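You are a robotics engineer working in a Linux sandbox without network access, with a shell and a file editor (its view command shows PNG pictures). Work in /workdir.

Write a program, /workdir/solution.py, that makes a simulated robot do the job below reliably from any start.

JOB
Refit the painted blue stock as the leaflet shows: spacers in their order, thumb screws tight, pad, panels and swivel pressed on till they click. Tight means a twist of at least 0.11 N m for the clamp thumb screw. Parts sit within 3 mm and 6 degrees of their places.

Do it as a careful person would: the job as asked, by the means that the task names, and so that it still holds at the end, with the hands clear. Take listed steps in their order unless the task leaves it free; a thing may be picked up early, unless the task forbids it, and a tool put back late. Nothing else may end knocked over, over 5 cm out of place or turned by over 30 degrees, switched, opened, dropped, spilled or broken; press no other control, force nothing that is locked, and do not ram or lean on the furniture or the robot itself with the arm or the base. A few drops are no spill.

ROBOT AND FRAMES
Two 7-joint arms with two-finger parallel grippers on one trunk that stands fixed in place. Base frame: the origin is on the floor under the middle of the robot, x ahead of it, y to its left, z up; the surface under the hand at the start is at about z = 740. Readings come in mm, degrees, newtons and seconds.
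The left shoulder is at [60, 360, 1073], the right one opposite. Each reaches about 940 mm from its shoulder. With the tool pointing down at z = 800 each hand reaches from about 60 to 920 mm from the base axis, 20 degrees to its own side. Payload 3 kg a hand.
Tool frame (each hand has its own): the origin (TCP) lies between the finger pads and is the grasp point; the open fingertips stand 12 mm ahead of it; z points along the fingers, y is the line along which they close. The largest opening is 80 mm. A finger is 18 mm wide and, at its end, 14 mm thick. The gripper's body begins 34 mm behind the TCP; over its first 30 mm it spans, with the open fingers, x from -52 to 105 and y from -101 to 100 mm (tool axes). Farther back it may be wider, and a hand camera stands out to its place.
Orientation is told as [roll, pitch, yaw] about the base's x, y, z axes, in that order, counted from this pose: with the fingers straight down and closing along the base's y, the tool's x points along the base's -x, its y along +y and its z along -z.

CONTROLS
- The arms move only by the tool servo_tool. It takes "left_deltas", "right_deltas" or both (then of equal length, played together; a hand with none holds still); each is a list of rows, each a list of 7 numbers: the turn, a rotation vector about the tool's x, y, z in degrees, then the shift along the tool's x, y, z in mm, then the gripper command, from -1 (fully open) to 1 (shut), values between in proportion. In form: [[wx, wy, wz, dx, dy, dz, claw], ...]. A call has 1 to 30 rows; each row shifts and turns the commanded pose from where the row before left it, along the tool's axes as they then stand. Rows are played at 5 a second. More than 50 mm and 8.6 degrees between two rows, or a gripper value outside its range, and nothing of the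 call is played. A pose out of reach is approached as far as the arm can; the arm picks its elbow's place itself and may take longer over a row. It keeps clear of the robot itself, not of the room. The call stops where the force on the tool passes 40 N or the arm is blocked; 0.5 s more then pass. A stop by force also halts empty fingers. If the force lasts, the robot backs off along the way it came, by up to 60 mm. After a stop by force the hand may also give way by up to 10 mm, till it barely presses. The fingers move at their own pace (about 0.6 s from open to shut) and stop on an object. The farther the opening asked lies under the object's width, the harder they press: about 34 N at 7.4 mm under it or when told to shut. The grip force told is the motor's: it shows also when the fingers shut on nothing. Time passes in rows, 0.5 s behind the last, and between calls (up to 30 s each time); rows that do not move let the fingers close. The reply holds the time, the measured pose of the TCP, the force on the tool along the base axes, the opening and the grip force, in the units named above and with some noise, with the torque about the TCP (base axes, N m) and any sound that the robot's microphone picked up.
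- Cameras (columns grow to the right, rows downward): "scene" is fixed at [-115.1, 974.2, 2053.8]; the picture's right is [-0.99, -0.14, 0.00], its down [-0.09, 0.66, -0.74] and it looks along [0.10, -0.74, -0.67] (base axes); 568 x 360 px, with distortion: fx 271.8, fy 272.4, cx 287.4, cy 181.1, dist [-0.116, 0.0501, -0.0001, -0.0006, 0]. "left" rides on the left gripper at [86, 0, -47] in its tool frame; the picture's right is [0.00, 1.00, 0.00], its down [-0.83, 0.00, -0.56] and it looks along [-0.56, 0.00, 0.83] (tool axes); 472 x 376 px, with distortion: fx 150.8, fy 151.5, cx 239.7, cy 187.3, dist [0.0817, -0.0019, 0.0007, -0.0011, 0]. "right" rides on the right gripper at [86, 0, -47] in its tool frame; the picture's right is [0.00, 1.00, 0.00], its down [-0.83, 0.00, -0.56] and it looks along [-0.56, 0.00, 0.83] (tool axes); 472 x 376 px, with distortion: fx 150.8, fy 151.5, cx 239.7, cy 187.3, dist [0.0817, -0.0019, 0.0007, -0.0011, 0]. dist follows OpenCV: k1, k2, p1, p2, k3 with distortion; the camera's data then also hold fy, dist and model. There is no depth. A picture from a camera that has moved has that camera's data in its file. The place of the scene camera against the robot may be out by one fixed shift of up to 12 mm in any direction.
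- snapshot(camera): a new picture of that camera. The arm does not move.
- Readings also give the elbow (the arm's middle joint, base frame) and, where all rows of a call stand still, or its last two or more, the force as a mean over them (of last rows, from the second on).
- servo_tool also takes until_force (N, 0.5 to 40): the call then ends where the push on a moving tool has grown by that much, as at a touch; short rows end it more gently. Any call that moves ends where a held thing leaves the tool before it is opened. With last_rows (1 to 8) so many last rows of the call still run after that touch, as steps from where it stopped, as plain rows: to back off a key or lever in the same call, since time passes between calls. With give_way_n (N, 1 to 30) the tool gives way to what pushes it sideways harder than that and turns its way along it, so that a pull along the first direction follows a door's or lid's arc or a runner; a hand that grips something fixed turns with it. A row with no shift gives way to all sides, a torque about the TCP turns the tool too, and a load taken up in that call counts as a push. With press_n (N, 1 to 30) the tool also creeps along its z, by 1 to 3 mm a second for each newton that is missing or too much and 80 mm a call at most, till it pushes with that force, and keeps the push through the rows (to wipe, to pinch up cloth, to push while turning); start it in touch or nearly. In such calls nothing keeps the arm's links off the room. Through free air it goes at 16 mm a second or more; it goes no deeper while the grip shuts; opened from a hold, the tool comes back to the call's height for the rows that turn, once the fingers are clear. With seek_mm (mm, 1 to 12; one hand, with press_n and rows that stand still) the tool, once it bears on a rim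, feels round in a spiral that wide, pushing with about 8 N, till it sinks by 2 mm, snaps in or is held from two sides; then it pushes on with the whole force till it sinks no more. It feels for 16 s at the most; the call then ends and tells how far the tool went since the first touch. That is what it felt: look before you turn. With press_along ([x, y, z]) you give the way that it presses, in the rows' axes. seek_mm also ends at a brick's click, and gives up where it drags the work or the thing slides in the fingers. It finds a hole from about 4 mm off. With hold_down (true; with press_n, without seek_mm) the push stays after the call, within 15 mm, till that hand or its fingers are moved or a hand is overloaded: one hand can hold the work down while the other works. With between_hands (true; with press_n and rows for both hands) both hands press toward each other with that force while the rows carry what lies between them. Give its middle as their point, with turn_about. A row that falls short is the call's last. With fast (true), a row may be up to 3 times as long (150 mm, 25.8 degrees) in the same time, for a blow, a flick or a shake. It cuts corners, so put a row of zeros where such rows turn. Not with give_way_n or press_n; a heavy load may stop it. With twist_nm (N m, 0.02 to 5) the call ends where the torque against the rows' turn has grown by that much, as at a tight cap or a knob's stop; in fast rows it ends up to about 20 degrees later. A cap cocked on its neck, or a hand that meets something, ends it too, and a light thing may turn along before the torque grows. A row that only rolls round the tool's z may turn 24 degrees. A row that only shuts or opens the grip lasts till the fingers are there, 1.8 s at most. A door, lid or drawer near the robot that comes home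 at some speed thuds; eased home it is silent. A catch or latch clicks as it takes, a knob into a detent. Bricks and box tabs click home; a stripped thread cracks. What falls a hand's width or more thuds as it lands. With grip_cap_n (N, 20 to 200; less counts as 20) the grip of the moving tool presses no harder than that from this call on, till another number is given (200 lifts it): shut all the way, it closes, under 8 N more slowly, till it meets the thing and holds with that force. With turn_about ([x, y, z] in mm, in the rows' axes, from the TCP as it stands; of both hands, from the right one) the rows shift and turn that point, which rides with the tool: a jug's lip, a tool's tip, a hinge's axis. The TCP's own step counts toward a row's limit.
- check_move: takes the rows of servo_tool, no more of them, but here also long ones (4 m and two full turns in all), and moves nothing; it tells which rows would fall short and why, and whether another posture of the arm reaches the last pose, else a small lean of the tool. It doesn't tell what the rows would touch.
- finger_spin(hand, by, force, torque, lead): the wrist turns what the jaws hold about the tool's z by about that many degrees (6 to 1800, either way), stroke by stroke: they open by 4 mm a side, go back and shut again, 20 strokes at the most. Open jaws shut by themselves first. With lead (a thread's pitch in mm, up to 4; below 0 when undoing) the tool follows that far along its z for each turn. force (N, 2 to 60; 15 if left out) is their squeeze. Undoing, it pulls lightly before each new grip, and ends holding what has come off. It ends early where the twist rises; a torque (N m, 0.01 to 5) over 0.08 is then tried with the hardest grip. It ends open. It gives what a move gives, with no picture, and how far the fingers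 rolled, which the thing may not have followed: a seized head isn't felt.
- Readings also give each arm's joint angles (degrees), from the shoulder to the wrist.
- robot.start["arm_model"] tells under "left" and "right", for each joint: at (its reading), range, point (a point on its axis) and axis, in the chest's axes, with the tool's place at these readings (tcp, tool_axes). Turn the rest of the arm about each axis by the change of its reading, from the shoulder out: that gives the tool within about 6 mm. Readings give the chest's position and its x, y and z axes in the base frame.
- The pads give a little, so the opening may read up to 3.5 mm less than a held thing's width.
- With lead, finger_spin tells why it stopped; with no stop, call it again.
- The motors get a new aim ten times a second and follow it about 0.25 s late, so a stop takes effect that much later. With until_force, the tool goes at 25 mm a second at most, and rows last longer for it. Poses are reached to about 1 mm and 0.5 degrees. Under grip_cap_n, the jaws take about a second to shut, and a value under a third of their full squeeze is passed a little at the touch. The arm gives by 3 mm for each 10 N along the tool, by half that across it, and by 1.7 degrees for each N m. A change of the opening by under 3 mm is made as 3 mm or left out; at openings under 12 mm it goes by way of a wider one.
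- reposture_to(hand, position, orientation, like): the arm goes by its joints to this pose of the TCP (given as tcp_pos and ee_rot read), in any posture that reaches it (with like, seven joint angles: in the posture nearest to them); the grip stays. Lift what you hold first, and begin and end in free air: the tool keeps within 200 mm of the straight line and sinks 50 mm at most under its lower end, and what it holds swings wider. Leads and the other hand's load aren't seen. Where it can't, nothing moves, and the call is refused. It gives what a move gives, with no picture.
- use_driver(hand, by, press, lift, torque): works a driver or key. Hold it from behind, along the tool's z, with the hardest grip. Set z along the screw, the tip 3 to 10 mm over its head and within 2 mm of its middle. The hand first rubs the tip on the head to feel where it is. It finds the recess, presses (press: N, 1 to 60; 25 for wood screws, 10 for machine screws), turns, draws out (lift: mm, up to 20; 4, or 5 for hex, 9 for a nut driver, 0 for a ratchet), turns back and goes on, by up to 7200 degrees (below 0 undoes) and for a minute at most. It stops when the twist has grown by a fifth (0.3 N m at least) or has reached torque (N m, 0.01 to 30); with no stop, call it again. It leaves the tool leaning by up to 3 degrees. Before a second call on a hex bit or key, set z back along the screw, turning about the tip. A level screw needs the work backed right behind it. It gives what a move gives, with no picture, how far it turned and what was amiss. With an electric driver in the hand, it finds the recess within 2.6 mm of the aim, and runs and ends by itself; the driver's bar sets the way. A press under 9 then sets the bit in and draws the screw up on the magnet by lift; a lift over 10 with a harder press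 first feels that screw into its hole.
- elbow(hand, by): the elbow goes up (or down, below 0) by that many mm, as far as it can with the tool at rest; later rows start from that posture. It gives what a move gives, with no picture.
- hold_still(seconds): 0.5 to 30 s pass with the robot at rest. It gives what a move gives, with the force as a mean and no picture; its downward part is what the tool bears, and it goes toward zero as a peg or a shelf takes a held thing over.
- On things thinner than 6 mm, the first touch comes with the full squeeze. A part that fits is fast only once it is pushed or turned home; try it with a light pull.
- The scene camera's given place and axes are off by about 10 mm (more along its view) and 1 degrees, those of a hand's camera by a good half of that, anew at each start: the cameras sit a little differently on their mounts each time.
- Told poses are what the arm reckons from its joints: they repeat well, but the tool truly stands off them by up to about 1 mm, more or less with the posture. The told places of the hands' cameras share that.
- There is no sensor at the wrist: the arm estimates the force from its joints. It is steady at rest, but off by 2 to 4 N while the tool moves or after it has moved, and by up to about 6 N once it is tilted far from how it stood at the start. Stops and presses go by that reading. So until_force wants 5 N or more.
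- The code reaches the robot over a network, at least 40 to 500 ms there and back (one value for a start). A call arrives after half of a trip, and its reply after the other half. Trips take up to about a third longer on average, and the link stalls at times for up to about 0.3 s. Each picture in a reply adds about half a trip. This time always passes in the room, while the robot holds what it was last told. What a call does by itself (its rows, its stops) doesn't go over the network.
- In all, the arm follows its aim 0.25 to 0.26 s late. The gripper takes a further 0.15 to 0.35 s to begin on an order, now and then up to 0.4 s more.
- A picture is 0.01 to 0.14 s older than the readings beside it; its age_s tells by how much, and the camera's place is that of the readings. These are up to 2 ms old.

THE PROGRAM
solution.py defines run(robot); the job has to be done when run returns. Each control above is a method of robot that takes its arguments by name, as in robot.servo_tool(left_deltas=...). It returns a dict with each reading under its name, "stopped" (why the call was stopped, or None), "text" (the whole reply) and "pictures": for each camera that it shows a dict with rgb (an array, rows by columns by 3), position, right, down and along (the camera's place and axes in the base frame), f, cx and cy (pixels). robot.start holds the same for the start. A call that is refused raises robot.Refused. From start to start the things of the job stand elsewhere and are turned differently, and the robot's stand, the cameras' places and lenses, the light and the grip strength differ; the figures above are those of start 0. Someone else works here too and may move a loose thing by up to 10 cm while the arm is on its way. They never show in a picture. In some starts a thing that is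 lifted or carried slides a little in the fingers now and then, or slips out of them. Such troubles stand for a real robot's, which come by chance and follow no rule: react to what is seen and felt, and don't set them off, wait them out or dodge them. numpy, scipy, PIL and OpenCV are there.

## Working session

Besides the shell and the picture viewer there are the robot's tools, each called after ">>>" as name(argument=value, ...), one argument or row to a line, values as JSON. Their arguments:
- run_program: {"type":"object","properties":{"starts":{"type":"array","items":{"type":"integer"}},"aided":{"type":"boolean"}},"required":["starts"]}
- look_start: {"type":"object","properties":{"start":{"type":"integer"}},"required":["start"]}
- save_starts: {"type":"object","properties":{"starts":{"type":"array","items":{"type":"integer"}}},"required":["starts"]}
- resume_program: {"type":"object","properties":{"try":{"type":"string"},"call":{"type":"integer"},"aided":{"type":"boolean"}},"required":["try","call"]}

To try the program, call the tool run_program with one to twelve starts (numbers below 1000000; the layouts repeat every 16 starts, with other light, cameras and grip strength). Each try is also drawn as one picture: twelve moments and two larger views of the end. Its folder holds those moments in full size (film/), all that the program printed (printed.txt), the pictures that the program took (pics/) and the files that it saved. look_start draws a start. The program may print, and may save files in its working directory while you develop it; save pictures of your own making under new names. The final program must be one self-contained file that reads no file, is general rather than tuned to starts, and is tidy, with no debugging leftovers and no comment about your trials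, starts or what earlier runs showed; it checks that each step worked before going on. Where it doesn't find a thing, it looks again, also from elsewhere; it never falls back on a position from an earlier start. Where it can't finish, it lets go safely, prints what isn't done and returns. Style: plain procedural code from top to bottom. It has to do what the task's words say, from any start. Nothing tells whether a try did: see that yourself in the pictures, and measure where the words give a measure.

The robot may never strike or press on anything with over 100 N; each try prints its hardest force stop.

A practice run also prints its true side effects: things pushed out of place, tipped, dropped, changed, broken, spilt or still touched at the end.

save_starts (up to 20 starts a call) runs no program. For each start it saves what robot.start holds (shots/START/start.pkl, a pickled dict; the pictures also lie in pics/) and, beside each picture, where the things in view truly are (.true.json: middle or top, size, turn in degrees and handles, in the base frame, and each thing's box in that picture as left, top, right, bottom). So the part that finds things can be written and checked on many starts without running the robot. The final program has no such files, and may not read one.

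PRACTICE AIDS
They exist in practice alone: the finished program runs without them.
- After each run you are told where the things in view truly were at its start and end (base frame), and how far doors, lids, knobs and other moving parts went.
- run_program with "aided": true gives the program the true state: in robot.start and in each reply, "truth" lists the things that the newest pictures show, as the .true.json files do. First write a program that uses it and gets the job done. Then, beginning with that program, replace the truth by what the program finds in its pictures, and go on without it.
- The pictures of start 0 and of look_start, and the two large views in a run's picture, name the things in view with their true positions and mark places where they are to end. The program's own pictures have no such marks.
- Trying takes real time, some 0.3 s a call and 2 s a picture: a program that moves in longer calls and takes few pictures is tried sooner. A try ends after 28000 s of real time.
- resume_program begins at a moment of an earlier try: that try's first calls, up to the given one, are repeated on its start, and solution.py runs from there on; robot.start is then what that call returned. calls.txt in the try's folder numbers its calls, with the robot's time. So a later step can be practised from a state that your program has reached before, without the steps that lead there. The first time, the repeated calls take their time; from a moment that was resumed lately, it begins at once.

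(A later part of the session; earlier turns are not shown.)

```bash
cd /workdir; ls; ls src dev runs | head -120; cat src/a_head.py src/b_motion.py
```

```text
crop.py
dev
last.sh
mk.sh
mont.py
pics
runs
shots
show_truth.py
solution.py
src
start0
v
dev:
ba.py
ba5L.pkl
cam.py
collect.py
dbg.py
e1.py
e10.py
e11.py
e12.py
e13.py
e14.py
e15.py
e2.py
e3.py
e4.py
e5.py
e6.py
e7.py
e8.py
e9.py
lay.py
lib0.py
lib1.py
lib1q.py
lib2.py
orth.py
pv.py

runs:
002_start1
003_start5
004_start5
005_start5
006_start5
007_start5
008_start5
009_start5
010_start5
011_start5
012_start5
013_start5
014_start5
015_start5
016_start5
017_start5
018_start5
019_start5
020_start5
021_start5
022_start5
023_start5
024_start5
025_start5
026_start5
027_start5
028_start5
029_start5
030_start5
031_start0
031_start1
031_start2
031_start3
031_start4
031_start6
032_start0
032_start3

src:
a_head.py
b_motion.py
"""Refits the blue butt stock: spacers, pad, cheek rest, thumb screws, panels and swivel.

Lengths are in mm. A pose is a pair (position, rotation matrix). The bench frame has the axes of
the stock, its origin under the middle of the work board and its heights counted from the floor.
"""
import math

import cv2
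import numpy as np
from scipy.spatial.transform import Rotation

X, Y, Z = np.eye(3)
DOWN = np.diag([-1.0, 1.0, -1.0])
HANDS = ("left", "right")
SIDE = {"left": 1.0, "right": -1.0}
S = {}


class Trouble(Exception):
    """A step did not work; it may be tried again."""


# ---------------------------------------------------------------- geometry

def vec(*values):
    return np.array(values, float)


def unit(v):
    return v / np.linalg.norm(v)


def turn(vector):
    """Rotation matrix of a rotation vector given in degrees."""
    return Rotation.from_rotvec(np.radians(vector)).as_matrix()


def angle_of(R):
    return np.degrees(Rotation.from_matrix(R).as_rotvec())


def heading(v):
    return math.degrees(math.atan2(v[1], v[0]))


def wrap(angle):
    return (angle + 180.0) % 360.0 - 180.0


def upright(yaw=0.0, roll=0.0, pitch=0.0):
    """Tool pointing down with this yaw, then leant about the x and the y axis."""
    return turn(vec(roll, pitch, 0)) @ turn(yaw * Z) @ DOWN


def lean_and_yaw(R):
    """Splits a tool rotation into a lean (rotation vector) and a yaw."""
    axis = np.cross(-Z, R[:, 2])
    size = np.linalg.norm(axis)
    lean = axis / max(size, 1e-9) * math.degrees(math.atan2(size, -R[2, 2]))
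    return lean, heading((turn(-lean) @ R @ DOWN)[:, 0])


def at(pose, points):
    return pose[0] + np.asarray(points, float) @ pose[1].T


def chain(a, b):
    return at(a, b[0]), a[1] @ b[1]


def inverse(pose):
    return -pose[1].T @ pose[0], pose[1].T


# ---------------------------------------------------------------- moving the arms

WRIST_RANGE = (-195.0, 105.0)
STIFFNESS = 2.2


def call(name, **arguments):
    S["reply"] = getattr(S["robot"], name)(**arguments)
    return S["reply"]


def tool(hand):
    reply = S["reply"]
    R = Rotation.from_euler("xyz", reply[hand + "_ee_rot"], degrees=True).as_matrix()
    return np.array(reply[hand + "_tcp_pos"], float), R @ DOWN


def force(hand):
    return np.array(S["reply"][hand + "_ft_force"], float)


def opening(hand):
    return S["reply"][hand + "_grip_width"]


def other(hand):
    return HANDS[hand == "left"]


def take_pose_as_aim(hand):
    S["command"][hand] = S["aim"][hand] = tool(hand)


def row(hand, spin=(0, 0, 0), shift=(0, 0, 0)):
    return [*map(float, spin), *map(float, shift), float(np.clip(1 - S["jaws"][hand] / 40, -1, 1))]


def rows_between(hand, start, end, step, spin=8.0):
    whole = angle_of(start[1].T @ end[1])
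    count = max(1, math.ceil(max(np.linalg.norm(end[0] - start[0]) / step, np.linalg.norm(whole) / spin)))
    shift = (end[0] - start[0]) / count
    return [row(hand, whole / count, (start[1] @ turn(whole * i / count)).T @ shift) for i in range(count)]


def move(hand, p, R=None, jaws=None, step=45.0, guard=None, rest=0, via=()):
    """Moves along straight lines; with guard it ends at a touch. Returns whether it was stopped."""
    start = S["command"][hand]
    p = np.asarray(p, float)
    R = S["aim"][hand][1] if R is None else R
    if jaws is not None:
        S["jaws"][hand] = jaws
    poses = [start, *via, (p, R)]
    rows = [r for a, b in zip(poses, poses[1:]) for r in rows_between(hand, a, b, step)] + [row(hand)] * rest
    extra = {"until_force": guard} if guard else {}
    for first in range(0, len(rows), 30):
        stopped = call("servo_tool", **{hand + "_deltas": rows[first:first + 30]}, **extra)["stopped"]
        if stopped:
            break
    now = tool(hand)
    if stopped:
        way = p - start[0]
        gentle = guard and "changed by" in stopped and not via and np.linalg.norm(angle_of(start[1].T @ R)) < 1.5
        reached = start[0] + way * ((now[0] - start[0]) @ way) / max(way @ way, 1e-9)
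        S["command"][hand] = (reached, R) if gentle else now
        S["aim"][hand] = (S["command"][hand][0], R if gentle else now[1])
        return True
    miss, twist = now[0] - p, angle_of(R.T @ now[1])
    far = np.linalg.norm(miss) > 1.5 or np.linalg.norm(twist) > 1.5
    share = 1.0 if far else 0.5
    S["command"][hand] = (p + share * miss, R @ turn(share * twist))
    S["aim"][hand] = (p, R)
    return False


def shift(hand, by, **options):
    return move(hand, S["aim"][hand][0] + by, **options)


def settle(hand, p, R=None, **options):
    """Moves, then corrects the small miss that is left. Returns whether it was stopped."""
    stopped = move(hand, p, R, **options)
    for _ in range(4):
        now = tool(hand)
        twist = np.linalg.norm(angle_of(S["aim"][hand][1].T @ now[1]))
        if stopped or (np.abs(now[0] - p).max() < 0.45 and twist < 0.35):
            break
        stopped = move(hand, p, guard=options.get("guard"))
    return stopped


def feel(hand, by, limit=5.0, step=1.5):
    """Creeps on until a touch. Returns how far the tool went."""
    start = tool(hand)[0]
    shift(hand, by, step=step, guard=limit)
    return (tool(hand)[0] - start) @ unit(by)


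def press(hand, way, newtons, **options):
    """Pushes along way with this force. Returns whether a click was heard."""
    R = S["aim"][hand][1]
    reply = call("servo_tool", **{hand + "_deltas": [row(hand)] * 3}, press_n=newtons,
                 press_along=[float(v) for v in R.T @ way], **options)
    S["aim"][hand] = (tool(hand)[0], R)
    S["command"][hand] = (tool(hand)[0] + way * newtons / STIFFNESS, R)
    return clicked(reply)


def clicked(reply):
    return any(line.startswith("heard") and ("snap" in line or "click" in line) for line in reply["text"].split("\n"))


def grip(hand, jaws):
    S["jaws"][hand] = jaws
    call("servo_tool", **{hand + "_deltas": [row(hand)]})
    return opening(hand)


def wrist_angle(hand, pose, yaw):
    """Rough reading of the last joint for a pose whose yaw is counted without wrapping."""
    wrist = at(pose, vec(0, 0, -215))
    return SIDE[hand] * (yaw - heading(wrist - vec(60, 360 * SIDE[hand], 0)))


def unwrapped_yaw(hand, pose, near):
    yaw = lean_and_yaw(pose[1])[1]
    return min((yaw - 360, yaw, yaw + 360), key=lambda y: abs(wrist_angle(hand, pose, y) - near))


def wrist_allows(hand, pose):
    angle = wrist_angle(hand, pose, unwrapped_yaw(hand, pose, np.mean(WRIST_RANGE)))
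    return WRIST_RANGE[0] <= angle <= WRIST_RANGE[1]


def route(hand, end, height):
    """Poses that lead up, across at this height with the wrist turning its free way, and over the end."""
    start = S["command"][hand]
    yaw0 = unwrapped_yaw(hand, start, S["reply"][hand + "_joint angles"][6])
    yaw1 = unwrapped_yaw(hand, end, np.mean(WRIST_RANGE))
    lean0, lean1 = lean_and_yaw(start[1])[0], lean_and_yaw(end[1])[0]
    p0, p1 = (vec(p[0], p[1], max(p[2], height)) for p in (start[0], end[0]))
    count = max(1, math.ceil(abs(yaw1 - yaw0) / 40))
    poses = [(p0, start[1])] if p0[2] > start[0][2] + 1 else []
    for share in np.arange(1, count + 1) / count:
        lean = lean0 + share * (lean1 - lean0)
        poses.append((p0 + share * (p1 - p0), upright(yaw0 + share * (yaw1 - yaw0), *lean[:2])))
    return poses


def reachable(hand, poses, height=900.0):
    poses = [S["command"][hand], *route(hand, poses[0], height), *poses]
    rows = [r for a, b in zip(poses, poses[1:]) for r in rows_between(hand, a, b, 250.0, 45.0)]
    return S["robot"].check_move(**{hand + "_deltas": rows[:30]})["text"].startswith("every row")


def travel(hand, p, R, jaws=None, height=900.0):
    """Goes to a pose by way of the free air over the bench."""
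    p = np.asarray(p, float)
    for _ in range(2):
        if move(hand, p, R, jaws, via=route(hand, (p, R), height)):
            raise Trouble("the %s arm was stopped on its way" % hand)
        if np.linalg.norm(tool(hand)[0] - p) < 4 and np.linalg.norm(angle_of(R.T @ tool(hand)[1])) < 3:
            return
        height = min(height, tool(hand)[0][2], p[2])
    raise Trouble("the %s arm does not reach" % hand)
```

```bash
cd /workdir; cat dev/dbg.py dev/collect.py dev/cam.py dev/pv.py; cat mont.py crop.py mk.sh last.sh; ls runs/032_start0
```

```text
import pickle, time
np.set_printoptions(suppress=True, precision=1, linewidth=200)
def truth(r, name):
    t = r.get('truth') or []
    if isinstance(t, dict): t = t['things']
    return [x for x in t if name in x['name']]
def start_up(robot):
    S.update(robot=robot, reply=robot.start, command={}, aim={})
    if 'left_tcp_pos' not in robot.start: call('hold_still', seconds=0.5)
    S['jaws'] = {h: opening(h) if S['reply'][h + '_grasp_force'] < 5 else 0 for h in HANDS}
    for h in HANDS: take_pose_as_aim(h)
def keep(h, name):
    r = S['robot'].snapshot(camera=h)
    d = dict(r['pictures'][h]); d.update(truth=r.get('truth'), hand=h, tool=tool(h), w=opening(h), joints=S['reply'][h + '_joint angles'])
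    pickle.dump(d, open(name + '.pkl', 'wb'))
    return r
CAM = vec(86, 0, -47); LOOK = vec(-0.562, 0, 0.827)
def view(h, target, dist, R, name, zmin=860):
    p = target - R @ (CAM + dist * LOOK)
    if p[2] < zmin: p = p - R @ LOOK * (zmin - p[2]) / -(R @ LOOK)[2]
    if not wrist_allows(h, (p, R)) or not reachable(h, [(p, R)]):
        print('no reach', name); return
    travel(h, p, R, 80, height=max(zmin, 880))
    move(h, p, rest=1)
    r = keep(h, name)
    print(name, p - S['B'], np.array(S['reply'][h + '_joint angles']), round(wrist_angle(h, (p, R), unwrapped_yaw(h, (p, R), -45))))
    return r
def run(robot):
    start_up(robot)
    B = S['B'] = np.array(truth(robot.start, 'work board')[0]['centre']) * vec(1, 1, 0)
    park = lambda h: travel(h, B + [-120, SIDE[h] * 350, 1000], upright(), 80)
    known = {}
    def note(r):
        if not r: return
        for n in ('cheek', 'carbon', 'rubber', 'swivel'):
            for t in truth(r, n): known[n] = np.array(t['centre'])
        s = truth(r, 'screw')
        if len(s) == 2: known['screw0'], known['screw1'] = np.array(s[0]['centre']), np.array(s[1]['centre'])
    note(robot.start)
    for h in HANDS:
        s = SIDE[h]
        park(other(h))
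        T = B + [46, 60 if s > 0 else -20, 804]
        for i, (yaw, roll, pitch, d) in enumerate(((60, 0, 0, 210), (0, 0, 0, 210), (0, 0, -25, 200), (0, -25, 0, 170), (-60, 0, 15, 190), (-120, 0, 0, 210), (-180, 0, -45, 210))):
            note(view(h, T, d, upright(s * yaw, s * roll, pitch), 'cal_%s%d' % (h, i)))
        for i, (x, y) in enumerate(((0, 80), (0, 230), (0, 380)) if s > 0 else ((0, -120), (0, -320))):
            note(view(h, B + [x, y, 752], 300, upright(0, 0, 15), 'over_%s%d' % (h, i)))
        if s > 0: view(h, B + [300, 20, 860], 260, upright(0, 0, -20), 'leaflet', 900)
        for n in (('screw0', 'screw1', 'carbon', 'rubber', 'swivel') if s > 0 else ('cheek', 'rack')):
            known['rack'] = B + [55, -310, 775]
            for i, yaw in enumerate((60, 0, -70)):
                pitch = -15 if known[n][0] - B[0] > 120 else 0
                note(view(h, known[n], 170, upright(s * yaw, 0, pitch), '%s_%d' % (n, i), 845))
import numpy as np, cv2, pickle, math
from scipy.spatial.transform import Rotation as Rot
from scipy.optimize import least_squares
def load(f): return pickle.load(open(f,'rb'))
def told(p):
    R=np.array([p['right'],p['down'],p['along']],float).T
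    u,_,vt=np.linalg.svd(R)
    return u@vt, np.array(p['position'],float)
def camera(p,cal):
    R,c=told(p)
    cal=np.concatenate([cal,np.zeros(12-len(cal))])
    d=np.array(p['dist'],float).copy(); d[0]+=cal[10]; d[1]+=cal[11]
    return dict(R=R@Rot.from_rotvec(np.radians(cal[3:6])).as_matrix(), c=c+R@cal[:3], f=np.array([p['f']+cal[6],p['fy']+cal[7]]), pp=np.array([p['cx']+cal[8],p['cy']+cal[9]]), d=d, rgb=p['rgb'])
def project(C,P):
    q=(np.asarray(P,float)-C['c'])@C['R']
    z=np.maximum(q[...,2],1e-3); x=q[...,0]/z; y=q[...,1]/z
    r2=np.minimum(x*x+y*y,9); k1,k2,p1,p2,_=C['d']
    g=1+k1*r2+k2*r2*r2
    return np.stack([x*g+2*p1*x*y+p2*(r2+2*x*x), y*g+p1*(r2+2*y*y)+2*p2*x*y],-1)*C['f']+C['pp']
def rays(C,uv):
    m=(np.asarray(uv,float)-C['pp'])/C['f']; x=m[...,0].copy(); y=m[...,1].copy(); k1,k2,p1,p2,_=C['d']
    for _ in range(25):
        r2=x*x+y*y; g=1+k1*r2+k2*r2*r2
        x,y=(m[...,0]-2*p1*x*y-p2*(r2+2*x*x))/g,(m[...,1]-p1*(r2+2*y*y)-2*p2*x*y)/g
    d=np.stack([x,y,np.ones_like(x)],-1)@C['R'].T
    return d/np.linalg.norm(d,axis=-1,keepdims=True)
def onplane(C,uv,z,axis=2):
    d=rays(C,uv); t=(z-C['c'][axis])/d[...,axis]
    return C['c']+d*t[...,None]
def ortho(C,o,u,v,nu,nv,res,interp=cv2.INTER_CUBIC):
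    a,b=np.meshgrid(np.arange(nu)*res,np.arange(nv)*res)
    P=np.asarray(o,float)+a[...,None]*np.asarray(u,float)+b[...,None]*np.asarray(v,float)
    uv=project(C,P).astype(np.float32)
    return cv2.remap(C['rgb'],uv[...,0],uv[...,1],interp)
import sys; sys.path.insert(0,'dev')
from orth import *
def planeview(Cs,o,u,v,a0,a1,b0,b1,res=0.2,grid=10,g=.6):
    o,u,v=map(np.array,(o,u,v))
    ims=[ortho(c,o+u*a0+v*b0,u,v,int((a1-a0)/res),int((b1-b0)/res),res) for c in Cs]
    im=np.median(ims,0); im=Image.fromarray((255*(im/255.)**g).astype(np.uint8)); d=ImageDraw.Draw(im)
    for b in range(b0,b1+1,grid):
        d.text((0,(b-b0)/res-5),str(b),fill=(255,255,0))
        for a in range(a0,a1+1,grid):
            x,y=(a-a0)/res,(b-b0)/res; d.line([x-1,y,x+1,y],fill=(255,0,0)); d.line([x,y-1,x,y+1],fill=(255,0,0))
    for a in range(a0,a1+1,grid): d.text(((a-a0)/res-8,0),str(a),fill=(255,255,0))
    return im
if __name__=='__main__':
  R='runs/005_start5/'
  c=lambda n:[camera(load(R+n+'.pkl'),x2[:12])]
  a=planeview(c('hand_0_80'),[500,-20,1000],[-1,0,0],[0,0,-1],-80,120,-160,40,0.35,20)
  b=planeview(c('hand_180_0'),[500,-20,1000],[1,0,0],[0,0,-1],-80,120,-160,40,0.35,20)
  e=planeview(c('near_150'),[500,-11,999.2],[-1,0,0],[0,0,-1],-50,50,-50,20,0.14,10)
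  W=Image.new('RGB',(1900,600)); W.paste(a,(0,0)); W.paste(b,(580,0)); W.paste(e,(1160,0)); W.save('v/a.png')
import sys, pickle, numpy as np
from PIL import Image, ImageDraw
# usage: mont.py out cols scale rot180 files...
out, cols, sc, r180 = sys.argv[1], int(sys.argv[2]), float(sys.argv[3]), int(sys.argv[4])
ims=[]
for f in sys.argv[5:]:
    im = Image.fromarray(pickle.load(open(f,'rb'))['rgb']) if f.endswith('.pkl') else Image.open(f).convert('RGB')
    if r180: im=im.rotate(180)
    im=im.resize((int(im.width*sc),int(im.height*sc)),Image.BICUBIC)
    ImageDraw.Draw(im).text((3,3),f.split('/')[-1],fill=(255,255,0))
    ims.append(im)
w,h=max(i.width for i in ims),max(i.height for i in ims)
W=Image.new('RGB',(w*cols,h*((len(ims)+cols-1)//cols)))
for i,im in enumerate(ims): W.paste(im,((i%cols)*w,(i//cols)*h))
W.save(out)
import sys, pickle, numpy as np
from PIL import Image, ImageDraw
# crop.py out cols scale cx cy w h files (rotated 180 first)
out, cols, sc = sys.argv[1], int(sys.argv[2]), float(sys.argv[3])
cx,cy,w,h=map(int,sys.argv[4:8])
ims=[]
for f in sys.argv[8:]:
    im = Image.fromarray(pickle.load(open(f,'rb'))['rgb']) if f.endswith('.pkl') else Image.open(f).convert('RGB')
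    im=im.crop((cx-w//2,cy-h//2,cx+w//2,cy+h//2)).rotate(180)
    im=Image.fromarray((255*(np.asarray(im)/255.)**0.7).astype(np.uint8))
    im=im.resize((int(im.width*sc),int(im.height*sc)),Image.BICUBIC)
    ImageDraw.Draw(im).text((3,3),f.split('/')[-1],fill=(255,255,0))
    ims.append(im)
w,h=max(i.width for i in ims),max(i.height for i in ims)
W=Image.new('RGB',(w*cols,h*((len(ims)+cols-1)//cols)))
for i,im in enumerate(ims): W.paste(im,((i%cols)*w,(i//cols)*h))
W.save(out)
#!/bin/sh
cat "$@" > /workdir/solution.py
#!/bin/sh
cut -c1-${1:-260} $(ls -d /workdir/runs/*/ | tail -1)printed.txt
cal_left0.pkl
cal_left1.pkl
cal_left2.pkl
cal_left3.pkl
cal_left4.pkl
cal_left5.pkl
cal_left6.pkl
cal_right0.pkl
cal_right1.pkl
cal_right2.pkl
cal_right3.pkl
cal_right4.pkl
cal_right5.pkl
cal_right6.pkl
calls.txt
carbon_0.pkl
carbon_1.pkl
carbon_2.pkl
cheek_0.pkl
cheek_1.pkl
cheek_2.pkl
film
film.png
leaflet.pkl
over_left0.pkl
over_left1.pkl
over_left2.pkl
over_right0.pkl
over_right1.pkl
pics
printed.txt
rack_0.pkl
rack_1.pkl
rack_2.pkl
rubber_0.pkl
rubber_1.pkl
rubber_2.pkl
screw0_0.pkl
screw0_1.pkl
screw0_2.pkl
screw1_0.pkl
screw1_1.pkl
screw1_2.pkl
solution.py
swivel_0.pkl
swivel_1.pkl
swivel_2.pkl
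```

```bash
cd /workdir; R=runs/032_start0; python mont.py v/a.png 4 1 0 $R/cal_left*.pkl $R/over_*.pkl;  python mont.py v/b.png 4 1 0 $R/screw*.pkl $R/carbon_*.pkl $R/rubber_*.pkl; python mont.py v/c.png 4 1 0 $R/swivel*.pkl $R/cheek*.pkl $R/rack*.pkl $R/leaflet.pkl
```

```text
(no output)
```

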